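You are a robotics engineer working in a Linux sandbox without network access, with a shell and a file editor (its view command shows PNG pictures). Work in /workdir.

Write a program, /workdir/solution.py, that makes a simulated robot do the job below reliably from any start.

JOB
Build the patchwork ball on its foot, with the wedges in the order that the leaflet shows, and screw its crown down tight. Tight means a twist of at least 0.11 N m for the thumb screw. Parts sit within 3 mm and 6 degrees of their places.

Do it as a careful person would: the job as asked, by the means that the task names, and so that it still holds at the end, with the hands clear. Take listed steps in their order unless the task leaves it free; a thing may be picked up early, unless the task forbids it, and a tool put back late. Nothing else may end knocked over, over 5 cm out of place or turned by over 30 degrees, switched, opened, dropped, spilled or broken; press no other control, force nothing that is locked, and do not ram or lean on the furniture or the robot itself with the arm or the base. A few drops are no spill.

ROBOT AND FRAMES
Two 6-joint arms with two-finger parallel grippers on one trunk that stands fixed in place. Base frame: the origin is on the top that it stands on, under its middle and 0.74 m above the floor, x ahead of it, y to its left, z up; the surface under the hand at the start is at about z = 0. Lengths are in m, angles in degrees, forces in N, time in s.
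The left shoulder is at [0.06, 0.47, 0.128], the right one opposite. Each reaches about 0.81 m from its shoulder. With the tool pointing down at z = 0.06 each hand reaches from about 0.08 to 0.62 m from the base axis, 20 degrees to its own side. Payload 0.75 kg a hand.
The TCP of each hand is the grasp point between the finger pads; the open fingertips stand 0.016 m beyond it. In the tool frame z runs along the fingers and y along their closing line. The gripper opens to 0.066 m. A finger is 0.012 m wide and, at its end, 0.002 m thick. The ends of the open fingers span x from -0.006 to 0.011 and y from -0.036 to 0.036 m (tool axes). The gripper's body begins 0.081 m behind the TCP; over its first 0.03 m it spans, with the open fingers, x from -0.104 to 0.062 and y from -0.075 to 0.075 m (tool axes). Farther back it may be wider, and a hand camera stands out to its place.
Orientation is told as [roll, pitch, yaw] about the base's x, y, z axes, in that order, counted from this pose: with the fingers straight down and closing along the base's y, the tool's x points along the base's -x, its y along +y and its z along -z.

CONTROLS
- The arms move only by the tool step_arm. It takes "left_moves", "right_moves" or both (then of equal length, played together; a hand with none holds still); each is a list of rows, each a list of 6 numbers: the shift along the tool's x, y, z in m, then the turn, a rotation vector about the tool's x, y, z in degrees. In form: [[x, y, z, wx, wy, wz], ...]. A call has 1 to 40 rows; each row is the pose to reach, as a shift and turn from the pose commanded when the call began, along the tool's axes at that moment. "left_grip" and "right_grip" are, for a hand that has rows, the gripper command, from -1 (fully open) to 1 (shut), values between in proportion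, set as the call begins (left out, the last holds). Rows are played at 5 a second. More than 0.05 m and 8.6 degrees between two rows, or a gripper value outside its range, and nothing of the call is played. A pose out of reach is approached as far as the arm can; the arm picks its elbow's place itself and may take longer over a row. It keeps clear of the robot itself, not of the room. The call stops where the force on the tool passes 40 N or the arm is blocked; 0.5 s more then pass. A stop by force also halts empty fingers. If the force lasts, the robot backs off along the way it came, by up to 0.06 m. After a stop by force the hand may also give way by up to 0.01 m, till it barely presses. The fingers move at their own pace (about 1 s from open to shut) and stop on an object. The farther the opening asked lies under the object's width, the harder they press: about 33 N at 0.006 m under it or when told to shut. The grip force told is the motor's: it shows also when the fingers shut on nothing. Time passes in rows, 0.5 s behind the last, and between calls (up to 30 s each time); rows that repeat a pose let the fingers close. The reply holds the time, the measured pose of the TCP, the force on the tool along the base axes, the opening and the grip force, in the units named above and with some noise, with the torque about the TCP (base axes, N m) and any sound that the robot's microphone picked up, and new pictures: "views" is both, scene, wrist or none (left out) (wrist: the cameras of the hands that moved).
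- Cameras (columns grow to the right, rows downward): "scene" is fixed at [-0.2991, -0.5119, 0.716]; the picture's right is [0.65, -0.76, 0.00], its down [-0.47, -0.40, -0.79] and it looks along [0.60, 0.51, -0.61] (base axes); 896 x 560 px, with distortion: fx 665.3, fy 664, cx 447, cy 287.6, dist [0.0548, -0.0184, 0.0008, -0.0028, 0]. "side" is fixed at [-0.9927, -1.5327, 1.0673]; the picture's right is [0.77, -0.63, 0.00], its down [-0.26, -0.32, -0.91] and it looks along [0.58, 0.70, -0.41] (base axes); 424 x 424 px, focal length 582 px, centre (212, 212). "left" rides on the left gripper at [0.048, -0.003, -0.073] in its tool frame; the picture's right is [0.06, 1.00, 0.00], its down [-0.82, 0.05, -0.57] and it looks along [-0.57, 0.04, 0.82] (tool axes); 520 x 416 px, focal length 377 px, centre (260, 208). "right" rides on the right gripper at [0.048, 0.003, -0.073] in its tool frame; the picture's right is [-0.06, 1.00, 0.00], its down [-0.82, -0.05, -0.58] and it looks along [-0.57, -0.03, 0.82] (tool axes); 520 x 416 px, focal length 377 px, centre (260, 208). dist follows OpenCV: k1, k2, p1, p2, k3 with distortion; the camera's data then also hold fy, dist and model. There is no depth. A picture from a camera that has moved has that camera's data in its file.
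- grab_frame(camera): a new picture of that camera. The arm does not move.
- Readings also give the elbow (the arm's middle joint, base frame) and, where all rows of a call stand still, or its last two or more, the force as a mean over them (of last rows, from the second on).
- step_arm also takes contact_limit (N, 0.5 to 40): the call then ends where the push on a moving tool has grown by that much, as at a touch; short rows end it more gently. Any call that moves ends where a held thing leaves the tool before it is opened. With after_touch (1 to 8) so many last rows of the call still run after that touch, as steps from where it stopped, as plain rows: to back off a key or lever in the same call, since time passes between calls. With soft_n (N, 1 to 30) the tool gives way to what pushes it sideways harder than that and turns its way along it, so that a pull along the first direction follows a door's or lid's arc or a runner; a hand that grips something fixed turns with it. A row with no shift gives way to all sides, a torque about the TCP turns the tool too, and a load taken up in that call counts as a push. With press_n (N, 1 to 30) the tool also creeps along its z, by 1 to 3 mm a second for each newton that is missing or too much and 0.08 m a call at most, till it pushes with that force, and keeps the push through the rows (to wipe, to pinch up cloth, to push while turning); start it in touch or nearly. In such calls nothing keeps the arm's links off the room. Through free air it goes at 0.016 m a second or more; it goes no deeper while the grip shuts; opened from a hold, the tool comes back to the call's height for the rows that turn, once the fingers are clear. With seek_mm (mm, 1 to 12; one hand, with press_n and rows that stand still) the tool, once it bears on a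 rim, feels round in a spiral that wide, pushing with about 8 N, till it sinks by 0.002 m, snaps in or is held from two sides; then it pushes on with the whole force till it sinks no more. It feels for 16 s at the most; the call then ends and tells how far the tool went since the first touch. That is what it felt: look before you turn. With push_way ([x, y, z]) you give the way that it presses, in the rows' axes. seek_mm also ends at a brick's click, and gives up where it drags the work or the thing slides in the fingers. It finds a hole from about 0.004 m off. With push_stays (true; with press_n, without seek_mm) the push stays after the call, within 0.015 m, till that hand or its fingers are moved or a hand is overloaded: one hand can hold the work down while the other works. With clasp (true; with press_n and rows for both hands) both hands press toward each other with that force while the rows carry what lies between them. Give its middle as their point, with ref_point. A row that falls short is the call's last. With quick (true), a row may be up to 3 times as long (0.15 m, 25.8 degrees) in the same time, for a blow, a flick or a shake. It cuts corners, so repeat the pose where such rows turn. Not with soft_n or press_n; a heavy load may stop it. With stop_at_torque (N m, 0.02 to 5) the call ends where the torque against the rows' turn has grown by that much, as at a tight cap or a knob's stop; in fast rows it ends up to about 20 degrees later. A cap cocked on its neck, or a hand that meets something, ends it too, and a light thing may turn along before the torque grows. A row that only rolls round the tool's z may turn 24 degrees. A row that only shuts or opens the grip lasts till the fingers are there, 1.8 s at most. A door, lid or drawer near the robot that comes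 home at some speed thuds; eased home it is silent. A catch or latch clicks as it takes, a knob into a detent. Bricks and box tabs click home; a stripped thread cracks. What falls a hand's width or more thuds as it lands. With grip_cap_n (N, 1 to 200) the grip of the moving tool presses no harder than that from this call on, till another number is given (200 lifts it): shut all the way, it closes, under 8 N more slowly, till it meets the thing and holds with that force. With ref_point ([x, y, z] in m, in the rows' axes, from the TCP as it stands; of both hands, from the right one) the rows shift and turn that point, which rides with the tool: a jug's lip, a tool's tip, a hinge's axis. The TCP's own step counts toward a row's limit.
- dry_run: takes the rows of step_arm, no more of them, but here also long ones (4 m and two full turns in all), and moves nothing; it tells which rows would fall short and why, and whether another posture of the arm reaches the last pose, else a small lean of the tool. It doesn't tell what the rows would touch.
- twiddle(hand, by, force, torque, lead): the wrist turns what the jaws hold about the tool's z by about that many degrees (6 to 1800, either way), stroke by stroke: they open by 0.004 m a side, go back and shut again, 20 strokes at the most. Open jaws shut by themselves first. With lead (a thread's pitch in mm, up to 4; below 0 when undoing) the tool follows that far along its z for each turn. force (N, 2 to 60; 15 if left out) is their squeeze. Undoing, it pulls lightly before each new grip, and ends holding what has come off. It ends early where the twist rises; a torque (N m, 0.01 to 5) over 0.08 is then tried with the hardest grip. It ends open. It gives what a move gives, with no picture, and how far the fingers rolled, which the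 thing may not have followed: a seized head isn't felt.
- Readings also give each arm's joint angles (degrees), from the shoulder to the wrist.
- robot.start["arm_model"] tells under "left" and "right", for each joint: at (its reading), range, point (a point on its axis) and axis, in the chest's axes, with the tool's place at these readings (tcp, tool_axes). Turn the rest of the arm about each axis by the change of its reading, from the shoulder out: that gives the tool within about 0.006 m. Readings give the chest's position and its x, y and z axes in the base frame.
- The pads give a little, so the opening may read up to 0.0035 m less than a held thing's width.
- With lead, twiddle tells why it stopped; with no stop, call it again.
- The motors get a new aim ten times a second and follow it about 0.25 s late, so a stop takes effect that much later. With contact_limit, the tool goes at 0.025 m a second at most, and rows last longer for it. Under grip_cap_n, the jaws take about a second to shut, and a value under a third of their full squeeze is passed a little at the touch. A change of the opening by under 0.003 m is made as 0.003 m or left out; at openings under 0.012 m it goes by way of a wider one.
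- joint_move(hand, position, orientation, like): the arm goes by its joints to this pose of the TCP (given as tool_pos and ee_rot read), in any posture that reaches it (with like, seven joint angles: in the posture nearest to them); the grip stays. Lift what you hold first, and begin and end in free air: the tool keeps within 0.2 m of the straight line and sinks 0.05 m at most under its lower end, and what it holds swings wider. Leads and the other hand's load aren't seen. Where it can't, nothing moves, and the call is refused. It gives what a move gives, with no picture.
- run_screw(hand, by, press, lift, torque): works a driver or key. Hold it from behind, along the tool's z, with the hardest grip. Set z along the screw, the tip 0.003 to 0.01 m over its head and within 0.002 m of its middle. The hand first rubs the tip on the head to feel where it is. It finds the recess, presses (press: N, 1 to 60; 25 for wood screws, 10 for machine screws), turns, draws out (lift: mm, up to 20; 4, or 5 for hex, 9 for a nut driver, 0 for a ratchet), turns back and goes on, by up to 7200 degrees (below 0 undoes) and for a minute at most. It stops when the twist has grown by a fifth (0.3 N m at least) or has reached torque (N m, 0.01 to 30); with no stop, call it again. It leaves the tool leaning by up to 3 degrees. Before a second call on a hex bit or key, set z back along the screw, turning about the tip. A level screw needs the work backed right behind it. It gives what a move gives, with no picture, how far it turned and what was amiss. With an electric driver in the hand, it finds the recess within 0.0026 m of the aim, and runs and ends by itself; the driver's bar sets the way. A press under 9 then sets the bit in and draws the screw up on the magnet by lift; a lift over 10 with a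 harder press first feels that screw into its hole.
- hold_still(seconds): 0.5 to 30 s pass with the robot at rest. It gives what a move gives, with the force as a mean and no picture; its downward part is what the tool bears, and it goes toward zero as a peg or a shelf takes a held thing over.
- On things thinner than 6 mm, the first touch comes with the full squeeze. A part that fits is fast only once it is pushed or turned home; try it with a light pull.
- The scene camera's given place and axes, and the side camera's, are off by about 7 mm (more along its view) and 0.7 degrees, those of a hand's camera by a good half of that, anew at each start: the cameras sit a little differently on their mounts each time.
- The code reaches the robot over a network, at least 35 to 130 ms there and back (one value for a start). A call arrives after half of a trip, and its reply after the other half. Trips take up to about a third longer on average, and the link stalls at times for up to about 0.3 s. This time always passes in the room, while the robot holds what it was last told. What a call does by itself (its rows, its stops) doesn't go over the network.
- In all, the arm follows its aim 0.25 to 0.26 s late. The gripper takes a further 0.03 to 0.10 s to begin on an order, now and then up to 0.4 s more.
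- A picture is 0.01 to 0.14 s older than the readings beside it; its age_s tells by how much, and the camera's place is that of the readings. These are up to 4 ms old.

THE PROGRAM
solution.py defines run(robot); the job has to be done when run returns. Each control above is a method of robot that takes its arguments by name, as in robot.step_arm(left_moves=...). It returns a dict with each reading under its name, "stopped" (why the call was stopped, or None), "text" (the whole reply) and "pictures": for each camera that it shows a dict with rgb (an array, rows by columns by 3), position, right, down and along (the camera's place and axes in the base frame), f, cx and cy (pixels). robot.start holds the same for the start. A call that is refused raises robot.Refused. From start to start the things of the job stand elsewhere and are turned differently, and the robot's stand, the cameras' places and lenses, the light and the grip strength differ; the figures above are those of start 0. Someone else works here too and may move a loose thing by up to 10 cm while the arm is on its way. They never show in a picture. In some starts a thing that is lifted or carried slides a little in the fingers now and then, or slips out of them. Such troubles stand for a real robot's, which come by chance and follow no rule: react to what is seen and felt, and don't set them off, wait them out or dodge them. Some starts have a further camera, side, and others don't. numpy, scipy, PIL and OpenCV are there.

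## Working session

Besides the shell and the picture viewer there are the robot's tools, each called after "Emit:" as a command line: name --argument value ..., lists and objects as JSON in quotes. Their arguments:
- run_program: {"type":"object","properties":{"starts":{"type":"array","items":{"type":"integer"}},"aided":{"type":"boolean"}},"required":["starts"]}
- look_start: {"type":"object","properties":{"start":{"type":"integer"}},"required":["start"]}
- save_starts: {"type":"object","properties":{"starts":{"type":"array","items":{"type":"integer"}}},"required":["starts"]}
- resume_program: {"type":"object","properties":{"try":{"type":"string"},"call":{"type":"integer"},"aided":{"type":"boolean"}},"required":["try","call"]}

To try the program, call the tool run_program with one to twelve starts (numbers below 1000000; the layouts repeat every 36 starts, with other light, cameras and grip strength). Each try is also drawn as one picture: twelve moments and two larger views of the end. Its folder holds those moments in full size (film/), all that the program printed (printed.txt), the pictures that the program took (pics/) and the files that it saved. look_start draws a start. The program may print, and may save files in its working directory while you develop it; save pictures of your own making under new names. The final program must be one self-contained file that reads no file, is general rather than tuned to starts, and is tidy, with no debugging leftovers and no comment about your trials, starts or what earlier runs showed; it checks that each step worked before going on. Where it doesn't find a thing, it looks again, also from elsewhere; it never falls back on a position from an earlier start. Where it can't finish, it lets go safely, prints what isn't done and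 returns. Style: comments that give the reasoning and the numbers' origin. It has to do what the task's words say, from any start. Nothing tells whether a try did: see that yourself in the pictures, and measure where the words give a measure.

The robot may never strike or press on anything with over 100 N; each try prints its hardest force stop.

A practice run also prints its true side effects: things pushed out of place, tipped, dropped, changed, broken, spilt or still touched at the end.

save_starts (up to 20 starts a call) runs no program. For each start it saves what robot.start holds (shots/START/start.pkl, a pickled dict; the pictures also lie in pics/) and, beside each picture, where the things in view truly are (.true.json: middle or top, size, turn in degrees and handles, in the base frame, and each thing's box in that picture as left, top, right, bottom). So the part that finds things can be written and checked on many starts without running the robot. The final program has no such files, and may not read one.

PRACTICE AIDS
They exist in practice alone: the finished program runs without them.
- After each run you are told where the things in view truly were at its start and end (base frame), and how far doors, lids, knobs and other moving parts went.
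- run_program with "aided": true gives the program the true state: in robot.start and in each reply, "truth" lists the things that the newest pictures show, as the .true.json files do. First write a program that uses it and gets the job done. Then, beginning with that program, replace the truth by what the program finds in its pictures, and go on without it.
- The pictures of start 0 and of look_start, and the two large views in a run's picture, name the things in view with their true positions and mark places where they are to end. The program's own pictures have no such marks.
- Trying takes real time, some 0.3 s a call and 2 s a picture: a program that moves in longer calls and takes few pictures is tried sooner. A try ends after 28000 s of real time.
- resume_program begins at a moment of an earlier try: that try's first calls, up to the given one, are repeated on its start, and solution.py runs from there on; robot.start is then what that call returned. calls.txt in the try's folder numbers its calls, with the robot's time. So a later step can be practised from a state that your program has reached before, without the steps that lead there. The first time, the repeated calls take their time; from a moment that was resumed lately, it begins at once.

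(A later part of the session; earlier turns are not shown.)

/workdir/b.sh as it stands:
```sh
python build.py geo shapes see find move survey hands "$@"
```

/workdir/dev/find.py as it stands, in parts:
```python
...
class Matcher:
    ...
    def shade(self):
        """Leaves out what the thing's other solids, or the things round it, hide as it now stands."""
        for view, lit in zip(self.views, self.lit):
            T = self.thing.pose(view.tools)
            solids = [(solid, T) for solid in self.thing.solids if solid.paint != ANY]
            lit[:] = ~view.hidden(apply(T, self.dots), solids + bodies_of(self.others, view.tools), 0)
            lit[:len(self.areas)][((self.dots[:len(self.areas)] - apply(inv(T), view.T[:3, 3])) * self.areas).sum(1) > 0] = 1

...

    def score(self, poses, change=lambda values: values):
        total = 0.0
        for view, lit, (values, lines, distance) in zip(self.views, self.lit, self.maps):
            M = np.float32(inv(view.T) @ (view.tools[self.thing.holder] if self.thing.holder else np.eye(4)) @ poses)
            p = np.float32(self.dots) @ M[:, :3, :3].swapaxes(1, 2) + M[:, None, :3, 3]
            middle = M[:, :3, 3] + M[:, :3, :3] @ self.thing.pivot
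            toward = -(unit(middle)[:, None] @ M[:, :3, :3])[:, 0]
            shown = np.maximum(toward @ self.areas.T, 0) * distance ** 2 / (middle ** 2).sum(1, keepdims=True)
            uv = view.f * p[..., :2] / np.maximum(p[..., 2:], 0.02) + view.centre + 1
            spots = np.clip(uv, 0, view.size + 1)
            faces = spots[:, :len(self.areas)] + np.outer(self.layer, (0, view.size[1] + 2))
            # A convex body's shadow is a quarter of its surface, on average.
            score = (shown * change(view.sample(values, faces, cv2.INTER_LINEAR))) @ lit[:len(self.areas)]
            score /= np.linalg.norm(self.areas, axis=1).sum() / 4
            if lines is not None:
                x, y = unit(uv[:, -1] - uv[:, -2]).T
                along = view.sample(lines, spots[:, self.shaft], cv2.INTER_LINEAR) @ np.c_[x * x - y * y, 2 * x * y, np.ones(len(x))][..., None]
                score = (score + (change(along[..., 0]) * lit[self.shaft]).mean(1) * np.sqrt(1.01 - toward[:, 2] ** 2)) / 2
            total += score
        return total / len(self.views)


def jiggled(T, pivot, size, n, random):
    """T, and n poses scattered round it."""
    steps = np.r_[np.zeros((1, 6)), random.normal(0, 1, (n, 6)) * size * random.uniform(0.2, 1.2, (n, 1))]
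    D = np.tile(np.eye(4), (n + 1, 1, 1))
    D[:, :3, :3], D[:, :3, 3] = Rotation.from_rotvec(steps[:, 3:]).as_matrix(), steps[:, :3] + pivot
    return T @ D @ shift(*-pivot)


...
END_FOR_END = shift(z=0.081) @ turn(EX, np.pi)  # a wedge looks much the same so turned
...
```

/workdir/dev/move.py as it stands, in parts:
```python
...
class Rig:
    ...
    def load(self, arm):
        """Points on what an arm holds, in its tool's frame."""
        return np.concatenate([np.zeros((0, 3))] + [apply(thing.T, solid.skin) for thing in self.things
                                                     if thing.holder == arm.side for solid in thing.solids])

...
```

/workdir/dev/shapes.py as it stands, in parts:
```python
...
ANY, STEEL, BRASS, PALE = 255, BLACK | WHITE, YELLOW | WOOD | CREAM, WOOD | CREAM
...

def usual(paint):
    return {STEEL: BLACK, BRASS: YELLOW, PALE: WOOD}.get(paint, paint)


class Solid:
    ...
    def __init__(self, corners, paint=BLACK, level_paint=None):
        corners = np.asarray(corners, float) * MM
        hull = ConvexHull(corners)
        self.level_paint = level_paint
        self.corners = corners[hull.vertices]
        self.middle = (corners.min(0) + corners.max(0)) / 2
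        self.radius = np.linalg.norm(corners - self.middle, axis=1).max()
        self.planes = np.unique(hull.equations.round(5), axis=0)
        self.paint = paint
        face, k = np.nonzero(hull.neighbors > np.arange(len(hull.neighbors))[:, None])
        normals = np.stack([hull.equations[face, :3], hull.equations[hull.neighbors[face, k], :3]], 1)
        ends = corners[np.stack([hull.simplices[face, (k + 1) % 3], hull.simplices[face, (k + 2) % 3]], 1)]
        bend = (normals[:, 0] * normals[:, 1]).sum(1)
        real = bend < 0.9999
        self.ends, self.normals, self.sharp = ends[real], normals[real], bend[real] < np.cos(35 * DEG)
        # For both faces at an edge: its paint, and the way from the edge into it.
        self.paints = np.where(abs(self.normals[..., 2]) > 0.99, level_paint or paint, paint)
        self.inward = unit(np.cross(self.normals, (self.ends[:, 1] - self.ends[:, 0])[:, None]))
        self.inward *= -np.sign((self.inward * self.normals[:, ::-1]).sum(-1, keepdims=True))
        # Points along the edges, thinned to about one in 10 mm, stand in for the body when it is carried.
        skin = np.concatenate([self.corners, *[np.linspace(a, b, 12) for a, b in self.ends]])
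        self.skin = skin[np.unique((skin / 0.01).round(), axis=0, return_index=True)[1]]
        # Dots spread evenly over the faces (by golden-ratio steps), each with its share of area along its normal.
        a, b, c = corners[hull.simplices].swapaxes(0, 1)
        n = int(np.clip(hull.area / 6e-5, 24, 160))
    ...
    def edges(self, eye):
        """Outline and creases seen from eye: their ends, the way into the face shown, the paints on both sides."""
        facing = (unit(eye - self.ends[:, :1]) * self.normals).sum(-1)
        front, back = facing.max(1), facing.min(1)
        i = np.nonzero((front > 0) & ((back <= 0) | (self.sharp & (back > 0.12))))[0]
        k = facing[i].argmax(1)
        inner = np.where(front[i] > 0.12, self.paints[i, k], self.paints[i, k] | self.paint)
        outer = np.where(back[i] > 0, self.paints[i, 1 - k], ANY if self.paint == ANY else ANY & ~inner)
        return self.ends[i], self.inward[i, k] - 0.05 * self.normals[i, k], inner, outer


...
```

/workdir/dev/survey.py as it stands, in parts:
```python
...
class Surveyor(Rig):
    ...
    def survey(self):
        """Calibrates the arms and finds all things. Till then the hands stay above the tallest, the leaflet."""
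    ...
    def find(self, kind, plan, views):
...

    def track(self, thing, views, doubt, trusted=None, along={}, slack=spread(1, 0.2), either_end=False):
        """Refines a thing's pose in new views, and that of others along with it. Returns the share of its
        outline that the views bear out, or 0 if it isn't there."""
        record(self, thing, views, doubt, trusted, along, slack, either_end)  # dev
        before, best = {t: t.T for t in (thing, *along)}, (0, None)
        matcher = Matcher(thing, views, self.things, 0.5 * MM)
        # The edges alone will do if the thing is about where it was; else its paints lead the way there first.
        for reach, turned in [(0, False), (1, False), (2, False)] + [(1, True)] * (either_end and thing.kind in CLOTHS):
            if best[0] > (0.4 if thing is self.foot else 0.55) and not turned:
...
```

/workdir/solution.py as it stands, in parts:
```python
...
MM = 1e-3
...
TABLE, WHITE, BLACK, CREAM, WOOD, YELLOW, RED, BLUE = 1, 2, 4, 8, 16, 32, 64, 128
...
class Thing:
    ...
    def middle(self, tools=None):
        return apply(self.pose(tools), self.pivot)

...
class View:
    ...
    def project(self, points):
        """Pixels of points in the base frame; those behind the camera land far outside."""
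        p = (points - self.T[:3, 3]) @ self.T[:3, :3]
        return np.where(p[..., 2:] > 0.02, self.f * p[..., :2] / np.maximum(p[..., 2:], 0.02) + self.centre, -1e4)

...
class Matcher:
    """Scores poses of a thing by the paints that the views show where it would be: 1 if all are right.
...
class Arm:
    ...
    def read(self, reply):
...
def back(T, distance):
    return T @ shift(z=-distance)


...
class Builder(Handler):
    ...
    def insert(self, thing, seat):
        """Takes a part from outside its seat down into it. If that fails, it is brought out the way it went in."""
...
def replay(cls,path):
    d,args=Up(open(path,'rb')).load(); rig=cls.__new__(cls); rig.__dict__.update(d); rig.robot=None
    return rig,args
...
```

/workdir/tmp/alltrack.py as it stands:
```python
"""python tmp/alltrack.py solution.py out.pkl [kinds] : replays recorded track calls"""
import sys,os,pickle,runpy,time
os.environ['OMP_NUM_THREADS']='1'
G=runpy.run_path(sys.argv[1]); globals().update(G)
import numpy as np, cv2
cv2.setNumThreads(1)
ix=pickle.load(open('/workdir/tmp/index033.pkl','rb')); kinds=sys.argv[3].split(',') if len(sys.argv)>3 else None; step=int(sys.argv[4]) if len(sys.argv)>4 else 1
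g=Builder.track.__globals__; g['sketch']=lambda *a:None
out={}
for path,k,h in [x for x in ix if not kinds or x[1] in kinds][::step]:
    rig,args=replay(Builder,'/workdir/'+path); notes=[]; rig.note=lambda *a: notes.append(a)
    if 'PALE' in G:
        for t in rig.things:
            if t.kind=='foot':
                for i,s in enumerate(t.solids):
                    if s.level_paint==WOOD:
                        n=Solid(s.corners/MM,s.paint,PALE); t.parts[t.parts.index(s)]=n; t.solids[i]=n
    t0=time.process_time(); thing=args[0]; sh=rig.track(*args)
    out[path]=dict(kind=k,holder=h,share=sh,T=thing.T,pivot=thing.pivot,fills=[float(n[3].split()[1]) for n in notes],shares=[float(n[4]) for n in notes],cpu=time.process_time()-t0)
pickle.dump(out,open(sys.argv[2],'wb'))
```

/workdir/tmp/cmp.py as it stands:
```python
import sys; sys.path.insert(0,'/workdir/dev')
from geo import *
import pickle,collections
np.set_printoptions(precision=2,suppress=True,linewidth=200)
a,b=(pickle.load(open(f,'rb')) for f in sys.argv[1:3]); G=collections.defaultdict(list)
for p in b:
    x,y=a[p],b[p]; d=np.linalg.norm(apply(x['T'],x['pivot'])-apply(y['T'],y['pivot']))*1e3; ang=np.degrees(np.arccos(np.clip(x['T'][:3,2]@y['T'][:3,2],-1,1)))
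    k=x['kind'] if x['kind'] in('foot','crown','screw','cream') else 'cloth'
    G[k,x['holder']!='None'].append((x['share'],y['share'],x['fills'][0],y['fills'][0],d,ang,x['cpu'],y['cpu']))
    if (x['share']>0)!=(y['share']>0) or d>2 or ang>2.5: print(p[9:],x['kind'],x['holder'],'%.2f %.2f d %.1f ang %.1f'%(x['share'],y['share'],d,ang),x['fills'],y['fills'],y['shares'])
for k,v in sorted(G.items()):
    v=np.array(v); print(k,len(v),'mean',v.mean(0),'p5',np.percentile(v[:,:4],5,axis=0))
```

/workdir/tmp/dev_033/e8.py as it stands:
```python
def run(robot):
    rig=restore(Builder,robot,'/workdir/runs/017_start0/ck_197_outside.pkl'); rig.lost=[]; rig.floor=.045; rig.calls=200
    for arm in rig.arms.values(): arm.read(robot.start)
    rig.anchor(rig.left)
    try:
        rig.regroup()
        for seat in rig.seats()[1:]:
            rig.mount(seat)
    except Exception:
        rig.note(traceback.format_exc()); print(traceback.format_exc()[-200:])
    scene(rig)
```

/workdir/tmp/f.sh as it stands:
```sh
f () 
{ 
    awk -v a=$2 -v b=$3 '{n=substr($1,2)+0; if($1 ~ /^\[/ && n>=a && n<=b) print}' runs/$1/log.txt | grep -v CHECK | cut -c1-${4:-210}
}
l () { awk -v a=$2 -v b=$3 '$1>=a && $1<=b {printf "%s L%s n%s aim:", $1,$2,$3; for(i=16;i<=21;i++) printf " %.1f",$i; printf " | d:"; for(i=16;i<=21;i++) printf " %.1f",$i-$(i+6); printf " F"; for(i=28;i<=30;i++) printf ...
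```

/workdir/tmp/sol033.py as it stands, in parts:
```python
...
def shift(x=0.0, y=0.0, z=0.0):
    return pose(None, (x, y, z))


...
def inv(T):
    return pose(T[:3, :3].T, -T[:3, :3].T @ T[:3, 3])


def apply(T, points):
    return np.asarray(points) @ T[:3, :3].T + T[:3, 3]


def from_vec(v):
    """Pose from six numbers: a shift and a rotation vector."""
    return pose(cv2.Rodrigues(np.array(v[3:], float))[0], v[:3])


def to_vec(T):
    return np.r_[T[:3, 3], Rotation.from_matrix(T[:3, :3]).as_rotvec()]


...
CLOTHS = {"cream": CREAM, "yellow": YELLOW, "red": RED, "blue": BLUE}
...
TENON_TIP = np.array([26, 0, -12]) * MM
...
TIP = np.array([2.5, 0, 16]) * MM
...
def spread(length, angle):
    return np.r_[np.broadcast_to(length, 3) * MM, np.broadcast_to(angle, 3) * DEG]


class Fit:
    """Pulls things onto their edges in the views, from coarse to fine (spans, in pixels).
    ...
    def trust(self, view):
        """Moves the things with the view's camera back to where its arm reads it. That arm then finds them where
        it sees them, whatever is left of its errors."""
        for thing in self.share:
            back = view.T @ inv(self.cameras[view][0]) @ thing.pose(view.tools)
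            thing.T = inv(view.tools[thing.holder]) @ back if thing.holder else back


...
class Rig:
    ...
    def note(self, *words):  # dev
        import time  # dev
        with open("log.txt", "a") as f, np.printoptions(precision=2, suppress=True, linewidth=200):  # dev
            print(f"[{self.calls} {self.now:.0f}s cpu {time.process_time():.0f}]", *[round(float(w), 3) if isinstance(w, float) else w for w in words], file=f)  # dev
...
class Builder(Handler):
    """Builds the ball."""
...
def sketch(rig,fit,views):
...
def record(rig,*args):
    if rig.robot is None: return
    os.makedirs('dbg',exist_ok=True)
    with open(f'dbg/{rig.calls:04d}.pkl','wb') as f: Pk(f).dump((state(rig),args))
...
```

View /workdir/tmp/c.jpg

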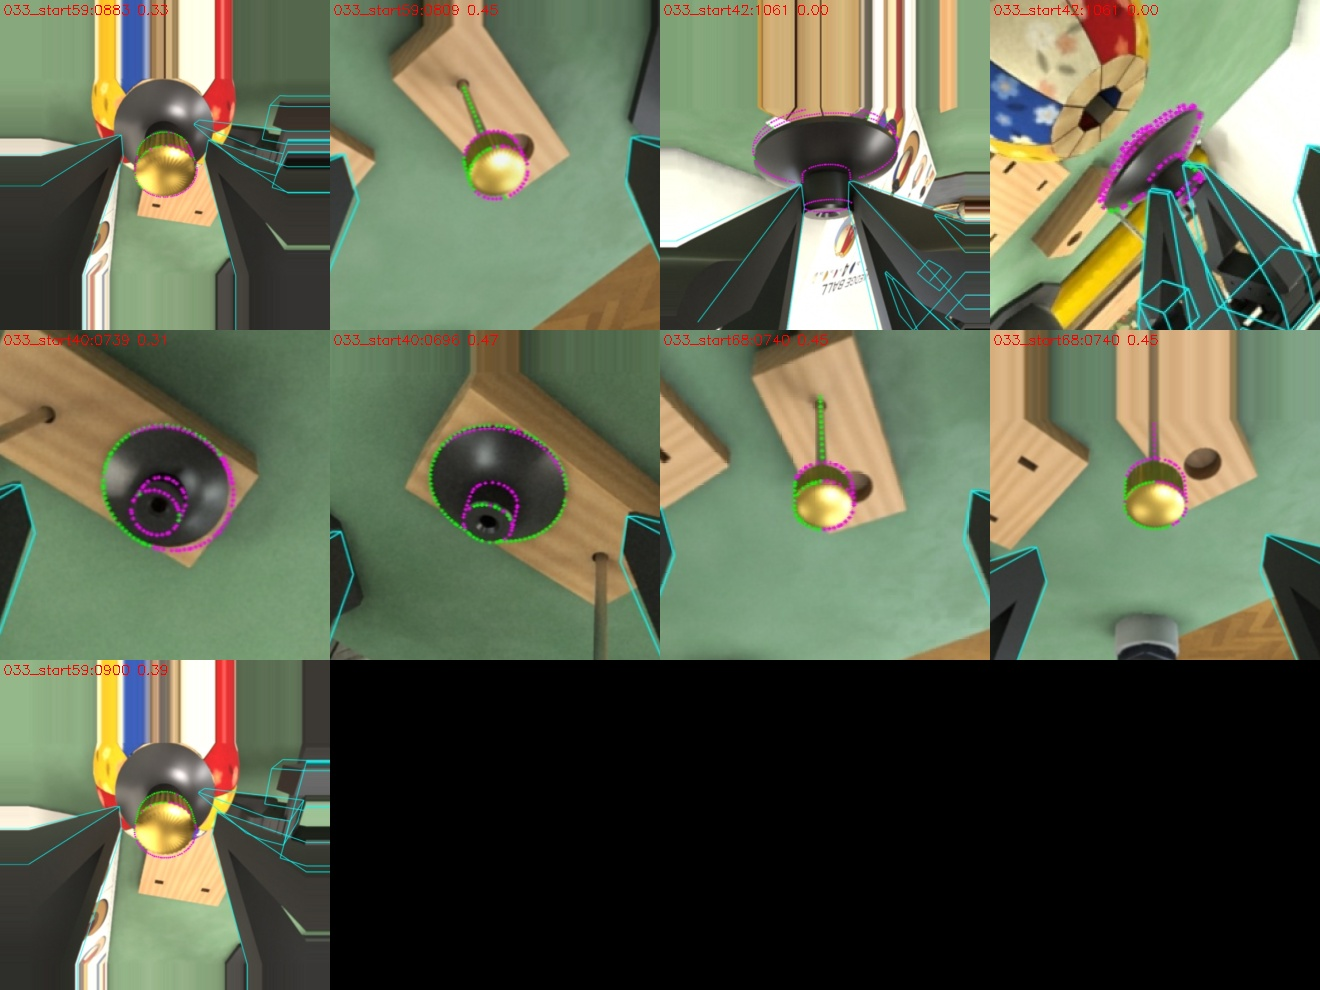

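```bash
cd /workdir; cat > tmp/pm.py <<'E'
import sys; sys.path.insert(0,'/workdir')
from solution import *
COL={0:(0,0,0),TABLE:(60,140,60),WHITE:(255,255,255),BLACK:(30,30,30),CREAM:(200,235,245),WOOD:(80,130,190),YELLOW:(0,220,255),RED:(0,0,220),BLUE:(220,60,0),CREAM|WOOD:(140,180,220),WHITE|CREAM:(230,245,250)}
lut=np.zeros((256,3),np.uint8)
for k,v in COL.items(): lut[k]=v
rows=[]
for path in sys.argv[1:]:
    rig,args=replay(Builder,'/workdir/runs/'+path.replace(':','/dbg/')+'.pkl'); thing,views=args[0],args[1]
    m=Matcher(thing,views,rig.things,0.5*MM)
    for v,(val,lines,_) in zip(views,m.maps):
        p=thing.middle(v.tools); uv=v.project(p[None])[0]; h=int(377*0.06/np.linalg.norm(v.T[:3,3]-p))
        ims=[v.rgb[...,::-1].copy(),lut[v.paints],np.repeat(np.uint8(np.clip(val[1:417,1:521]*100+128,0,255))[...,None],3,2)]
        rows.append(np.hstack([cv2.resize(cv2.getRectSubPix(i,(2*h,2*h),tuple(map(float,uv))),(260,260),interpolation=cv2.INTER_AREA) for i in ims]))
cv2.imwrite('tmp/c.jpg',np.vstack(rows))
E
python tmp/pm.py 033_start42:1061
```

```text
(no output)
```

View /workdir/tmp/c.jpg

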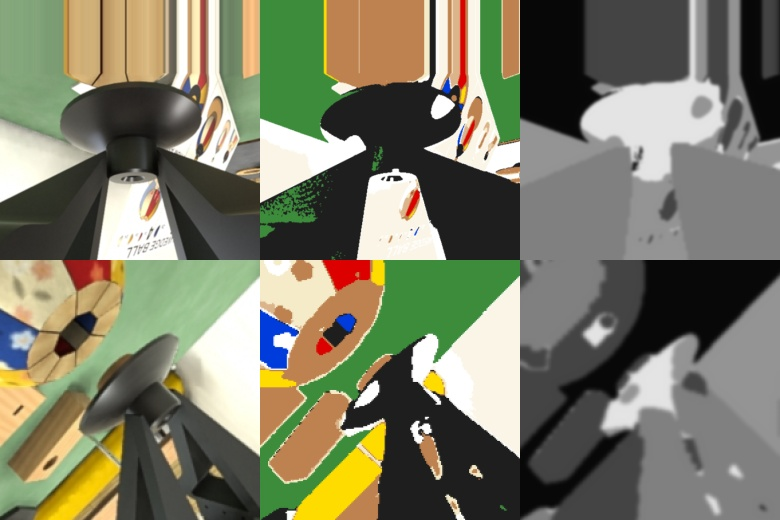

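```bash
cd /workdir; python - <<'E'
def sub(f,a,b,n=1):
    s=open(f).read(); assert s.count(a)>=1,(f,a); assert n==0 or s.count(a)==n,(f,a,s.count(a)); open(f,'w').write(s.replace(a,b))
sub('dev/shapes.py','''def usual(paint):
    return {STEEL: BLACK, BRASS: YELLOW, PALE: WOOD}.get(paint, paint)
''','''def usual(paint):
    return np.select([paint == STEEL, paint == BRASS, paint == PALE, paint == ANY], [BLACK, YELLOW, WOOD, 0], paint)
''')
sub('dev/shapes.py','''        inner = np.where(front[i] > 0.12, self.paints[i, k], self.paints[i, k] | self.paint)
        outer = np.where(back[i] > 0, self.paints[i, 1 - k], ANY if self.paint == ANY else ANY & ~inner)
''','''        face, beside = self.paints[i, k], np.where(front[i] > 0.12, 0, self.paint)
        inner, outer = face | beside, np.where(back[i] > 0, self.paints[i, 1 - k], ANY & ~usual(face) & ~usual(beside))
''')
sub('dev/shapes.py','''        self.level_paint = level_paint
''','''        self.level_paint = level_paint or paint
''')
sub('dev/shapes.py','> 0.99, level_paint or paint, paint)','> 0.99, self.level_paint, paint)',2)
E
sed -i 's/if s.level_paint==WOOD:/if s.level_paint==WOOD and s.paint!=WOOD:/; s/^    t0=time.process_time/    for t in rig.things:\n        for s in t.solids: s.level_paint=s.level_paint or s.paint\n    t0=time.process_time/' tmp/alltrack.py
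sh b.sh job tools main; python tmp/alltrack.py solution.py tmp/tr_new.pkl crown,screw & python tmp/alltrack.py solution.py tmp/tr_new2.pkl cream,foot; wait; python tmp/cmp.py tmp/tr_old.pkl tmp/tr_new.pkl;  python tmp/cmp.py tmp/tr_old.pkl tmp/tr_new2.pkl
```

```text
start40/dbg/0696.pkl crown None 0.00 0.47 d 18.7 ang 0.5 [-0.29, 0.96, 0.91] [-0.17, 0.95, 0.9] [0.08, 0.29, 0.47]
start40/dbg/0720.pkl crown None 0.00 0.30 d 0.3 ang 0.7 [0.96, 0.96, 0.92] [0.93, 0.94, 0.91] [0.3, 0.12, 0.11]
start40/dbg/0739.pkl crown None 0.46 0.31 d 8.1 ang 5.5 [0.92, 0.98, 0.96] [0.94, 0.94, 0.92] [0.12, 0.31, 0.14]
start40/dbg/0742.pkl crown None 0.49 0.40 d 3.7 ang 4.6 [0.93, 0.95, 0.94] [0.85, 0.94, 0.95] [0.32, 0.4, 0.27]
start40/dbg/0773.pkl screw None 0.62 0.80 d 4.5 ang 5.9 [0.85, 0.97] [0.83] [0.8]
start40/dbg/0797.pkl screw right 0.54 0.87 d 5.7 ang 6.1 [0.91, 0.8, 0.87] [0.32, 0.85] [0.54, 0.87]
start40/dbg/0817.pkl screw None 0.00 0.37 d 11.4 ang 10.7 [0.2, 0.87, 0.86] [0.11, 0.65, 0.74] [0.29, 0.36, 0.37]
start42/dbg/1051.pkl crown right 0.00 0.32 d 1.6 ang 2.1 [0.77, 0.8, 0.81] [0.76, 0.83, 0.87] [0.32, 0.17, 0.21]
start42/dbg/1061.pkl crown right 0.44 0.00 d 3.8 ang 2.1 [0.85, 0.92, 0.91] [0.86, 0.89, 0.89] [0.29, 0.16, 0.17]
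start42/dbg/1163.pkl screw right 0.72 0.74 d 3.7 ang 0.4 [0.96] [0.85] [0.74]
start46/dbg/1040.pkl screw None 0.47 0.69 d 2.8 ang 0.3 [0.97, 0.97, 0.94] [0.94] [0.69]
start46/dbg/1060.pkl screw None 0.48 0.61 d 2.9 ang 0.1 [0.96, 0.97, 0.94] [0.94] [0.61]
start46/dbg/1080.pkl screw None 0.48 0.63 d 3.6 ang 0.2 [0.86, 0.97, 0.97] [0.92] [0.63]
start56/dbg/0829.pkl screw None 0.55 0.81 d 5.7 ang 2.7 [0.73, 0.96] [0.92] [0.81]
start59/dbg/0809.pkl screw None 0.48 0.88 d 9.5 ang 12.5 [0.91, 0.97, 0.97] [0.92] [0.88]
start59/dbg/0813.pkl screw None 0.54 0.63 d 1.2 ang 4.8 [0.92, 0.97, 0.97] [0.62, 0.66, 0.8] [0.54, 0.53, 0.63]
start59/dbg/0847.pkl screw None 0.51 0.58 d 1.9 ang 2.8 [0.96, 0.97, 0.97] [0.87] [0.58]
start59/dbg/0883.pkl screw None 0.31 0.58 d 4.9 ang 0.7 [0.97, 0.97, 0.97] [0.94] [0.58]
start59/dbg/0900.pkl screw None 0.39 0.61 d 3.8 ang 0.3 [0.92, 0.94, 0.93] [0.93] [0.61]
start59/dbg/0918.pkl screw None 0.36 0.56 d 3.7 ang 0.5 [0.95, 0.95, 0.96] [0.92, 0.93] [0.41, 0.56]
start59/dbg/0938.pkl screw None 0.40 0.60 d 3.1 ang 1.1 [0.94, 0.95, 0.96] [0.93] [0.6]
start59/dbg/0957.pkl screw None 0.39 0.63 d 4.0 ang 0.7 [0.91, 0.96, 0.96] [0.93] [0.63]
start59/dbg/0992.pkl screw None 0.42 0.62 d 4.3 ang 0.6 [0.84, 0.95, 0.95] [0.93] [0.62]
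start59/dbg/1037.pkl screw None 0.41 0.62 d 4.2 ang 0.6 [0.88, 0.95, 0.94] [0.93] [0.62]
start59/dbg/1057.pkl screw None 0.41 0.59 d 3.8 ang 1.3 [0.87, 0.94, 0.94] [0.92] [0.59]
start60/dbg/0819.pkl screw None 0.45 0.56 d 2.1 ang 2.1 [0.97, 0.97, 0.97] [0.94] [0.56]
start65/dbg/0674.pkl screw None 0.61 0.89 d 2.0 ang 1.5 [0.95] [0.87] [0.89]
start68/dbg/0737.pkl screw None 0.50 0.81 d 6.3 ang 6.4 [0.76, 0.96, 0.97] [0.94] [0.81]
start70/dbg/0900.pkl screw None 0.42 0.64 d 2.3 ang 0.4 [0.96, 0.96, 0.96] [0.93] [0.64]
start70/dbg/0920.pkl screw None 0.42 0.66 d 2.9 ang 0.3 [0.95, 0.96, 0.96] [0.93] [0.66]
start70/dbg/0940.pkl screw None 0.43 0.58 d 3.2 ang 0.6 [0.94, 0.96, 0.96] [0.9] [0.58]
('crown', False) 39 mean [0.46 0.49 0.89 0.87 0.94 0.47 0.16 0.18] p5 [0.35 0.39 0.82 0.76]
('crown', True) 24 mean [0.4  0.44 0.9  0.87 0.28 0.24 0.32 0.33] p5 [0.   0.   0.83 0.78]
('screw', False) 158 mean [0.53 0.66 0.93 0.9  0.9  0.63 0.17 0.13] p5 [0.39 0.57 0.83 0.78]
('screw', True) 30 mean [0.71 0.76 0.93 0.79 0.63 0.39 0.18 0.26] p5 [0.55 0.67 0.89 0.51]
start40/dbg/0117.pkl cream left 0.48 0.51 d 5.5 ang 2.9 [0.85, 0.85, 0.84] [0.86, 0.9, 0.89] [0.48, 0.51, 0.51]
start46/dbg/0724.pkl foot None 0.00 0.50 d 1.1 ang 0.1 [0.08, 0.18, 0.21] [0.57] [0.5]
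start46/dbg/0757.pkl foot None 0.00 0.53 d 1.1 ang 0.0 [0.29, 0.36, 0.38] [0.72] [0.53]
start57/dbg/0730.pkl foot None 0.35 0.40 d 2.3 ang 0.9 [0.35, 0.36, 0.37] [0.8] [0.4]
('cream', False) 80 mean [0.7  0.71 0.91 0.92 0.08 0.15 0.12 0.13] p5 [0.49 0.52 0.79 0.8 ]
('cream', True) 117 mean [0.58 0.59 0.85 0.87 0.27 0.15 0.15 0.17] p5 [0.47 0.49 0.67 0.7 ]
('foot', False) 137 mean [0.53 0.54 0.75 0.87 0.1  0.02 0.08 0.08] p5 [0.36 0.4  0.41 0.72]
```

```bash
cd /workdir; python - <<'E'
import pickle
a,b=(pickle.load(open(f,'rb')) for f in ('tmp/tr_old.pkl','tmp/tr_new.pkl'))
for p,y in b.items():
    if y['kind']=='crown' and (y['share']<0.43): print(p[9:],y['holder'],'%.2f %.2f'%(a[p]['share'],y['share']),y['shares'])
for s in ('59','46','70'):
    print(s,[(round(a[p]['T'][2,3]*1e3,1),round(y['T'][2,3]*1e3,1)) for p,y in b.items() if y['kind']=='screw' and y['holder']=='None' and 'start'+s in p])
E
. tmp/f.sh; f 033_start42 1020 1075 170 | grep -v settle | head -40
```

```text
start40/dbg/0717.pkl None 0.39 0.41 [0.41, 0.18, 0.19]
start40/dbg/0720.pkl None 0.00 0.30 [0.3, 0.12, 0.11]
start40/dbg/0739.pkl None 0.46 0.31 [0.12, 0.31, 0.14]
start40/dbg/0742.pkl None 0.49 0.40 [0.32, 0.4, 0.27]
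start42/dbg/1031.pkl right 0.00 0.00 [0.28, 0.14, 0.12]
start42/dbg/1041.pkl right 0.00 0.00 [0.25, 0.17, 0.16]
start42/dbg/1051.pkl right 0.00 0.32 [0.32, 0.17, 0.21]
start42/dbg/1061.pkl right 0.44 0.00 [0.29, 0.16, 0.17]
start46/dbg/0937.pkl None 0.41 0.42 [0.42, 0.24, 0.21]
start68/dbg/0719.pkl right 0.42 0.42 [0.42, 0.09, 0.14]
59 [(np.float64(126.1), np.float64(118.4)), (np.float64(121.1), np.float64(121.0)), (np.float64(157.3), np.float64(157.3)), (np.float64(157.2), np.float64(156.8)), (np.float64(157.9), np.float64(157.7)), (np.float64(161.3), np.float64(156.7)), (np.float64(160.1), np.float64(156.4)), (np.float64(158.6), np.float64(155.1)), (np.float64(157.2), np.float64(154.2)), (np.float64(156.9), np.float64(153.2)), (np.float64(156.5), np.float64(152.4)), (np.float64(155.3), np.float64(151.4)), (np.float64(154.8), np.float64(151.2)), (np.float64(150.8), np.float64(150.9))]
46 [(np.float64(120.4), np.float64(119.0)), (np.float64(119.1), np.float64(119.3)), (np.float64(156.3), np.float64(156.3)), (np.float64(157.4), np.float64(157.3)), (np.float64(157.6), np.float64(157.6)), (np.float64(158.0), np.float64(157.1)), (np.float64(158.6), np.float64(156.1)), (np.float64(158.5), np.float64(155.8)), (np.float64(158.5), np.float64(155.1)), (np.float64(159.1), np.float64(158.1)), (np.float64(158.1), np.float64(158.0)), (np.float64(156.9), np.float64(157.0)), (np.float64(157.1), np.float64(155.7)), (np.float64(151.6), np.float64(151.9))]
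70 [(np.float64(119.5), np.float64(119.0)), (np.float64(119.8), np.float64(119.8)), (np.float64(157.0), np.float64(156.9)), (np.float64(157.6), np.float64(156.6)), (np.float64(158.5), np.float64(156.5)), (np.float64(158.9), np.float64(156.2)), (np.float64(159.4), np.float64(156.4)), (np.float64(155.4), np.float64(155.8)), (np.float64(155.0), np.float64(154.1)), (np.float64(154.5), np.float64(153.4)), (np.float64(154.1), np.float64(152.4)), (np.float64(154.2), np.float64(152.4)), (np.float64(153.5), np.float64(151.7)), (np.float64(151.7), np.float64(151.7))]
[1025 1372s cpu 75] down 4 [-3.1  1.1 16.4] [ 4.4 -5.  17.7] [ 4.  -3.7 18.2] [-0.7 -2.3 15. ] [ 1.6 -0.4 10. ] [ 1.4 -1.8  9.7] [ 1.7 -2.7  8.4] [ 0.1 -1.9  7.8] [-1.5 -
[1031 1376s cpu 75] track crown right fill 0.94 share 0.21 0.45 n 73 [ 0.5 -0.5  3.1 -0.8  3.6 -0. ] [-0.5 -1.3  1.2  0.3  0.1 -0.2]
[1031 1376s cpu 75] track crown right fill 0.93 share 0.05 0.47 n 15 [ 0.4  0.5 -8.8 11.2 20.7 -0.7] [ 0.6 -0.4 -0.4  0.1  0.1 -0.2]
[1031 1376s cpu 75] track crown right fill 0.97 share 0.06 0.47 n 18 [ 4.6 -5.8 -4.  20.3 29.9  0. ] [-0.2  0.3 -0.6  0.1  0.1 -0.2]
[1031 1376s cpu 75] SETBACK the crown is not seen where it should be ['advance', 'set_in', 'line_up']
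[1036 1386s cpu 76] track foot None fill 0.52 share 0.45 n 172 [ 0.7 -0.5 -0.3  0.  -0.  -0.2]
[1041 1390s cpu 76] track crown right fill 0.83 share 0.26 0.41 n 98 [ 0.5  0.1  3.2 -0.   4.  -0. ] [ 0.5 -0.5  0.7 -0.1 -0.4  0.1]
[1041 1390s cpu 77] track crown right fill 0.87 share 0.18 0.42 n 68 [ 3.   4.5  2.5 -0.7  0.1  0. ] [ 0.3  0.1  0.1 -0.1 -0.   0.1]
[1041 1390s cpu 77] track crown right fill 0.91 share 0.08 0.42 n 25 [10.4 -1.1 -0.8  1.  15.8 -0.2] [-0.4 -1.2  0.8 -0.2 -0.2  0. ]
[1041 1390s cpu 77] SETBACK the crown is not seen where it should be ['advance', 'set_in', 'line_up']
[1046 1396s cpu 78] track foot None fill 0.52 share 0.44 n 159 [ 0.2 -0.  -0.2 -0.1 -0.   0.1]
[1051 1399s cpu 78] track crown right fill 0.77 share 0.28 0.43 n 97 [-0.6 -0.1  1.6 -0.2  2.3 -0. ] [-0.   0.3 -2.1  0.1 -0.1 -0. ]
[1051 1399s cpu 78] track crown right fill 0.80 share 0.11 0.43 n 33 [  6.   -0.9   0.5 -11.2  13.    0.4] [ 0.1 -1.2 -0.6  0.1 -0.1 -0.1]
[1051 1399s cpu 78] track crown right fill 0.81 share 0.12 0.43 n 37 [13.1 -2.   5.4 -9.3 23.4  1.2] [-0.3 -0.6 -0.4  0.  -0.1 -0. ]
[1051 1399s cpu 78] SETBACK the crown is not seen where it should be ['advance', 'set_in', 'line_up']
[1056 1405s cpu 79] track foot None fill 0.49 share 0.44 n 197 [-0.1  0.  -0.1 -0.  -0.  -0.2]
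[1061 1408s cpu 80] track crown right fill 0.85 share 0.29 0.45 n 104 [ 0.6 -0.4  3.1 -0.9  3.6 -0. ] [-0.5  0.6  0.9  0.1 -0.3  0. ]
[1061 1408s cpu 80] track crown right fill 0.92 share 0.44 0.42 n 162 [-0.2 -0.1  3.8 -0.3  2.1 -0. ] [ 0.1  0.4  1.  -0.1 -0.2  0. ]
[1061 1408s cpu 80] track crown right fill 0.91 share 0.16 0.43 n 48 [ 8.  -0.4  1.5 -6.1 27.7  1.3] [ 0.8 -0.5  0.3  0.1 -0.  -0.1]
[1071 1418s cpu 80] down 4 [-0.8 -0.4 13.7] [ 0.1  0.6 12.2] [-0.1 -2.4 11.8] [ 5.2 -4.9 10.4] [-0.3 -0.6 19. ] [-6.5 -3.2 21.3] [ 4.8 -4.3 10.6] [-1.8 -1.8 19.5]
```

```bash
cd /workdir; python - <<'E'
def sub(f,a,b,n=1):
    s=open(f).read(); assert s.count(a)>=1,(f,a); assert n==0 or s.count(a)==n,(f,a,s.count(a)); open(f,'w').write(s.replace(a,b))
s=open('dev/survey.py').read()
a=s.index('    def track(self')
s=s[:a]+'''    def guesses(self, thing, matcher, doubt):
        """Poses to fit a thing's edges from: where it should be, then where its paints lead, ever farther off."""
        start = thing.T
        yield start
        for reach in (0.5, 1, 2):
            T = start
            if thing.holder:
                # Between the fingers a thing slides along the pads and swivels about their closing line.
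                for size in (1, 0.4):
                    T = matcher.best(jiggled(np.eye(4), TIP, spread((4, 0, 4), (0, 10, 0)) * reach * size, 150, self.random) @ T)
                yield T
            yield matcher.climb(T, doubt * reach, self.random)

    def track(self, thing, views, doubt, trusted=None, along={}, slack=spread(1, 0.2), either_end=False):
        """Refines a thing's pose in new views, and that of others along with it. Returns the share of its
        outline that the views bear out, or 0 if it isn't there."""
        record(self, thing, views, doubt, trusted, along, slack, either_end)  # dev
        before, matcher = {t: t.T for t in (thing, *along)}, Matcher(thing, views, self.things, 0.5 * MM)

        def fitted(T, handicap=0.0):
            thing.T = T
            fit = Fit({thing: doubt, **along}, views, self.things, (11, 8, 6, 4, 3, 2, 2), slack)
            fill, share = matcher.fill(thing.T), fit.share[thing] - handicap
            if trusted:
                fit.trust(trusted)
            # Good edges make up for paints lost in glare.
            good = fill > (0.25 if share > 0.45 else 0.5) and share > 0.3 and fit.count[thing] > 15
            self.note("track" + " TURNED" * bool(handicap), thing.kind, thing.holder, f"fill {fill:.2f} share", *[f"{fit.share[t]:.2f}" for t in before], f"n {fit.count[thing]:.0f}",  # dev
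                      *[(to_vec(shift(*-t.pivot) @ inv(T) @ t.T @ shift(*t.pivot)) / spread(1, 1)).round(1) for t, T in before.items()])  # dev
            if best[0] == 0 or good and share > best[0]: sketch(self, fit, views)  # dev
            result = good * share, {t: t.T for t in before}
            for t, T in before.items():
                t.T = T
            return max(best, result, key=lambda result: result[0])

        best = 0, before
        matcher.shade()
        for T in self.guesses(thing, matcher, doubt):
            best = fitted(T)
            if best[0] > (0.4 if thing is self.foot else 0.55):
                break
        if either_end and thing.kind in CLOTHS:
            thing.T = best[1][thing] @ END_FOR_END
            matcher.shade()
            best = fitted(matcher.climb(thing.T, doubt, self.random), 0.02)
        for t, T in best[1].items():
            t.T = T
        return best[0]
'''
open('dev/survey.py','w').write(s)
sub('dev/find.py','''    def score(self, poses, change''','''    def best(self, poses):
        return poses[self.score(poses).argmax()]

    def climb(self, T, size, random):
        """The best pose within about size of T."""
        for part in (1, 0.7, 0.5, 0.35, 0.25):
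            T = self.best(jiggled(T, self.thing.pivot, size * part, 150, random))
        return T

    def score(self, poses, change''')
E
cat > tmp/perturb.py <<'E'
"""slides held things, sees whether track finds the same pose again"""
import sys,os,pickle,runpy,time,collections
os.environ['OMP_NUM_THREADS']='1'
G=runpy.run_path(sys.argv[1]); globals().update(G)
import numpy as np, cv2
cv2.setNumThreads(1)
ix=pickle.load(open('/workdir/tmp/index033.pkl','rb')); ref=pickle.load(open('/workdir/tmp/tr_ref.pkl','rb'))
g=Builder.track.__globals__; g['sketch']=lambda *a:None
rnd=np.random.default_rng(1); R=collections.defaultdict(list)
sel=[x for x in ix if x[2]!='None' and x[1] in('crown','screw')]*2+[x for x in ix if x[2]!='None' and x[1] in CLOTHS][::5]
for path,k,h in sel:
    rig,args=replay(Builder,'/workdir/'+path); rig.note=lambda *a:None
    for t in rig.things:
        for s in t.solids: s.level_paint=s.level_paint or s.paint
    thing=args[0]; T0=ref[path]['T']; v=rnd.normal(0,1,6)*spread((3,0,3),(0,8,0))
    if not ref[path]['share']: continue
    thing.T=shift(*TIP)@from_vec(v)@shift(*-TIP)@T0; sh=rig.track(*args)
    tip={'screw':(0,0,-.118),'crown':(0,0,-.009)}.get(k,TENON_TIP); d=np.linalg.norm(apply(T0,tip)-apply(thing.T,tip))*1e3
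    R[k if k not in CLOTHS else 'wedge'].append(0 if not sh else 1 if d<2.5 else 2)
    if sh and d>2.5 and len(sys.argv)>2: print(path,k,'d %.1f'%d,'%.2f %.2f'%(sh,ref[path]['share']),(v/spread(1,1)).round(0))
for k,v in R.items(): print(k,'unseen/right/wrong',np.bincount(v,minlength=3))
E
sh b.sh job tools main; python tmp/alltrack.py solution.py tmp/tr_ref.pkl crown,screw,red & python tmp/alltrack.py solution.py tmp/tr_new2.pkl cream,foot,yellow,blue; wait; python - <<'E'
import pickle
a=pickle.load(open('tmp/tr_ref.pkl','rb')); a.update(pickle.load(open('tmp/tr_new2.pkl','rb'))); pickle.dump(a,open('tmp/tr_ref.pkl','wb'))
E
python tmp/cmp.py tmp/tr_old.pkl tmp/tr_ref.pkl | grep -v "screw None"; python tmp/perturb.py tmp/sol033.py & python tmp/perturb.py solution.py v > tmp/p.txt; wait; cat tmp/p.txt
```

```text
start40/dbg/0571.pkl red left 0.52 0.52 d 3.9 ang 1.4 [0.85, 0.84, 0.84] [0.84, 0.84, 0.84, 0.86, 0.87, 0.84, 0.84] [0.51, 0.52, 0.52, 0.52, 0.51, 0.52, 0.52]
start40/dbg/0696.pkl crown None 0.00 0.47 d 18.8 ang 0.4 [-0.29, 0.96, 0.91] [-0.17, 0.95, 0.91, 0.95] [0.08, 0.27, 0.47, 0.33]
start40/dbg/0720.pkl crown None 0.00 0.30 d 0.3 ang 0.7 [0.96, 0.96, 0.92] [0.93, 0.95, 0.92, 0.93] [0.3, 0.22, 0.1, 0.1]
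start40/dbg/0739.pkl crown None 0.46 0.00 d 13.2 ang 12.9 [0.92, 0.98, 0.96] [0.94, 0.95, 0.96, 0.96] [0.12, 0.26, 0.14, 0.19]
start40/dbg/0797.pkl screw right 0.54 0.80 d 6.3 ang 6.9 [0.91, 0.8, 0.87] [0.32, 0.85] [0.54, 0.8]
start42/dbg/1051.pkl crown right 0.00 0.32 d 1.6 ang 2.1 [0.77, 0.8, 0.81] [0.76, 0.79, 0.83, 0.82, 0.83, 0.78, 0.78] [0.32, 0.19, 0.17, 0.18, 0.15, 0.15, 0.14]
start42/dbg/1061.pkl crown right 0.44 0.00 d 3.8 ang 2.1 [0.85, 0.92, 0.91] [0.86, 0.85, 0.93, 0.9, 0.89, 0.91, 0.85] [0.29, 0.23, 0.17, 0.16, 0.2, 0.21, 0.14]
start42/dbg/1163.pkl screw right 0.72 0.74 d 3.7 ang 0.4 [0.96] [0.85] [0.74]
start65/dbg/0503.pkl red left 0.55 0.55 d 4.2 ang 2.9 [0.81, 0.84, 0.84] [0.83, 0.87] [0.55, 0.55]
start40/dbg/0117.pkl cream left 0.48 0.52 d 4.3 ang 2.3 [0.85, 0.85, 0.84] [0.86, 0.89, 0.9, 0.9, 0.86, 0.87, 0.89] [0.48, 0.52, 0.49, 0.48, 0.42, 0.43, 0.47]
start40/dbg/0134.pkl cream right 0.50 0.49 d 2.0 ang 0.4 [0.84, 0.85, 0.86] [0.86, 0.86, 0.87, 0.86, 0.86, 0.78, 0.87] [0.49, 0.49, 0.48, 0.49, 0.48, 0.4, 0.47]
start46/dbg/0421.pkl blue None 0.57 0.58 d 9.2 ang 8.8 [0.72, 0.85, 0.89, 0.87] [0.74, 0.9, 0.87] [0.29, 0.58, 0.42]
start46/dbg/0424.pkl blue None 0.54 0.57 d 2.5 ang 2.9 [0.9, 0.91, 0.91, 0.87] [0.92, 0.93, 0.92, 0.88] [0.42, 0.43, 0.57, 0.41]
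start46/dbg/0724.pkl foot None 0.00 0.50 d 1.1 ang 0.1 [0.08, 0.18, 0.21] [0.57] [0.5]
start46/dbg/0757.pkl foot None 0.00 0.53 d 1.1 ang 0.0 [0.29, 0.36, 0.38] [0.72] [0.53]
start57/dbg/0730.pkl foot None 0.35 0.40 d 2.3 ang 0.9 [0.35, 0.36, 0.37] [0.8] [0.4]
start60/dbg/0598.pkl cream right 0.48 0.49 d 2.0 ang 0.5 [0.78, 0.79, 0.79] [0.82, 0.81, 0.83, 0.83, 0.81, 0.81, 0.82] [0.48, 0.49, 0.48, 0.44, 0.43, 0.48, 0.42]
start68/dbg/0621.pkl cream right 0.46 0.44 d 2.3 ang 1.0 [0.79, 0.79, 0.81] [0.81, 0.81, 0.81, 0.81, 0.82, 0.81, 0.81] [0.43, 0.44, 0.44, 0.42, 0.44, 0.43, 0.19]
('cloth', False) 243 mean [0.63 0.64 0.88 0.89 0.12 0.12 0.11 0.16] p5 [0.52 0.54 0.77 0.8 ]
('cloth', True) 286 mean [0.59 0.6  0.85 0.86 0.13 0.07 0.13 0.2 ] p5 [0.52 0.52 0.74 0.76]
('cream', False) 80 mean [0.7  0.71 0.91 0.92 0.09 0.14 0.12 0.17] p5 [0.49 0.52 0.79 0.8 ]
('cream', True) 117 mean [0.58 0.59 0.85 0.87 0.3  0.16 0.15 0.26] p5 [0.47 0.49 0.67 0.7 ]
('crown', False) 39 mean [0.46 0.49 0.89 0.87 0.99 0.55 0.16 0.27] p5 [0.35 0.4  0.82 0.76]
('crown', True) 24 mean [0.4  0.44 0.9  0.87 0.28 0.25 0.32 0.78] p5 [0.   0.   0.83 0.78]
('foot', False) 137 mean [0.53 0.54 0.75 0.87 0.11 0.03 0.08 0.1 ] p5 [0.36 0.4  0.41 0.72]
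('screw', False) 158 mean [0.53 0.66 0.93 0.9  0.89 0.66 0.17 0.16] p5 [0.39 0.57 0.83 0.78]
('screw', True) 30 mean [0.71 0.76 0.93 0.79 0.65 0.43 0.18 0.3 ] p5 [0.55 0.67 0.89 0.51]
crown unseen/right/wrong [17 24  1]
screw unseen/right/wrong [ 3 19 38]
wedge unseen/right/wrong [ 1 69 11]
runs/033_start40/dbg/0792.pkl screw d 7.9 0.71 0.60 [-2.  0.  1.  0.  0.  0.]
runs/033_start40/dbg/0797.pkl screw d 2.9 0.88 0.80 [-2. -0. -1.  0.  0. -0.]
runs/033_start42/dbg/1163.pkl screw d 3.0 0.69 0.74 [-0.  0. -4.  0. -5.  0.]
runs/033_start42/dbg/1167.pkl screw d 8.9 0.56 0.74 [-0.  0.  4.  0. -7. -0.]
runs/033_start42/dbg/1183.pkl screw d 3.8 0.64 0.69 [ 5. -0. -2.  0. -2.  0.]
runs/033_start42/dbg/1187.pkl screw d 8.4 0.55 0.76 [ 0.  0. -2.  0. -8.  0.]
runs/033_start42/dbg/1202.pkl screw d 3.9 0.74 0.71 [ 5. -0. -7.  0. 20. -0.]
runs/033_start42/dbg/1206.pkl screw d 4.3 0.57 0.77 [-4.  0. -3. -0. -3.  0.]
runs/033_start56/dbg/0963.pkl screw d 3.8 0.57 0.78 [-2.  0. -5.  0. -4.  0.]
runs/033_start56/dbg/0967.pkl screw d 13.3 0.57 0.80 [ 3. -0.  0. -0.  9.  0.]
runs/033_start57/dbg/0735.pkl screw d 10.5 0.59 0.68 [-2. -0. -4.  0. -8. -0.]
runs/033_start60/dbg/0748.pkl screw d 2.9 0.72 0.73 [ 0. -0.  1. -0. 14. -0.]
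runs/033_start60/dbg/0752.pkl screw d 2.8 0.63 0.73 [-5.  0. -1.  0. -3. -0.]
runs/033_start64/dbg/0708.pkl screw d 3.7 0.80 0.78 [  1.  -0.  -3.   0. -14.  -0.]
runs/033_start65/dbg/0691.pkl screw d 16.3 0.64 0.82 [ 3. -0. -5.  0.  7. -0.]
runs/033_start65/dbg/0695.pkl screw d 2.5 0.58 0.75 [-1.  0. -3.  0.  2. -0.]
runs/033_start68/dbg/0754.pkl screw d 3.5 0.84 0.77 [ 0.  0. -2.  0. 14. -0.]
runs/033_start70/dbg/0775.pkl screw d 5.8 0.57 0.75 [-5.  0. -0. -0. -7. -0.]
runs/033_start40/dbg/0792.pkl screw d 10.0 0.55 0.60 [ 3.  0.  1. -0.  5. -0.]
runs/033_start40/dbg/0797.pkl screw d 9.2 0.61 0.80 [ 1.  0. -7.  0. -9.  0.]
runs/033_start42/dbg/1163.pkl screw d 3.8 0.75 0.74 [-0.  0. -1.  0.  2. -0.]
runs/033_start42/dbg/1167.pkl screw d 3.1 0.70 0.74 [ 3. -0.  1.  0. 12. -0.]
runs/033_start42/dbg/1183.pkl screw d 9.9 0.59 0.69 [ 5.  0. -1. -0.  5.  0.]
runs/033_start42/dbg/1187.pkl screw d 4.1 0.63 0.76 [-3. -0. -2. -0.  9.  0.]
runs/033_start56/dbg/0850.pkl screw d 3.5 0.66 0.79 [-4.  0. -3.  0.  5.  0.]
runs/033_start56/dbg/0963.pkl screw d 10.8 0.77 0.78 [-4. -0.  5. -0. -7. -0.]
runs/033_start56/dbg/0967.pkl screw d 11.6 0.75 0.80 [ 2.  0.  2. -0.  8.  0.]
runs/033_start59/dbg/0827.pkl screw d 3.3 0.60 0.74 [ 1. -0.  0.  0. -9. -0.]
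runs/033_start59/dbg/0831.pkl screw d 2.7 0.80 0.70 [-2. -0.  3.  0.  6.  0.]
runs/033_start64/dbg/0708.pkl screw d 8.2 0.59 0.78 [ 3. -0. -2.  0. -7. -0.]
runs/033_start64/dbg/0712.pkl screw d 8.4 0.58 0.82 [-3.  0. -9. -0. -3. -0.]
runs/033_start68/dbg/0754.pkl screw d 3.9 0.84 0.77 [ 2.  0.  5.  0. -2. -0.]
runs/033_start68/dbg/0758.pkl screw d 5.1 0.65 0.87 [-3.  0. -1.  0. 15. -0.]
runs/033_start40/dbg/0117.pkl cream d 5.9 0.45 0.52 [-2.  0.  1. -0. -9. -0.]
runs/033_start64/dbg/0469.pkl yellow d 2.8 0.59 0.64 [-0.  0. -8. -0. 14. -0.]
runs/033_start65/dbg/0503.pkl red d 3.0 0.56 0.55 [-1. -0. -1. -0. -1. -0.]
crown unseen/right/wrong [ 8 34  0]
screw unseen/right/wrong [ 0 27 33]
wedge unseen/right/wrong [ 0 78  3]
```

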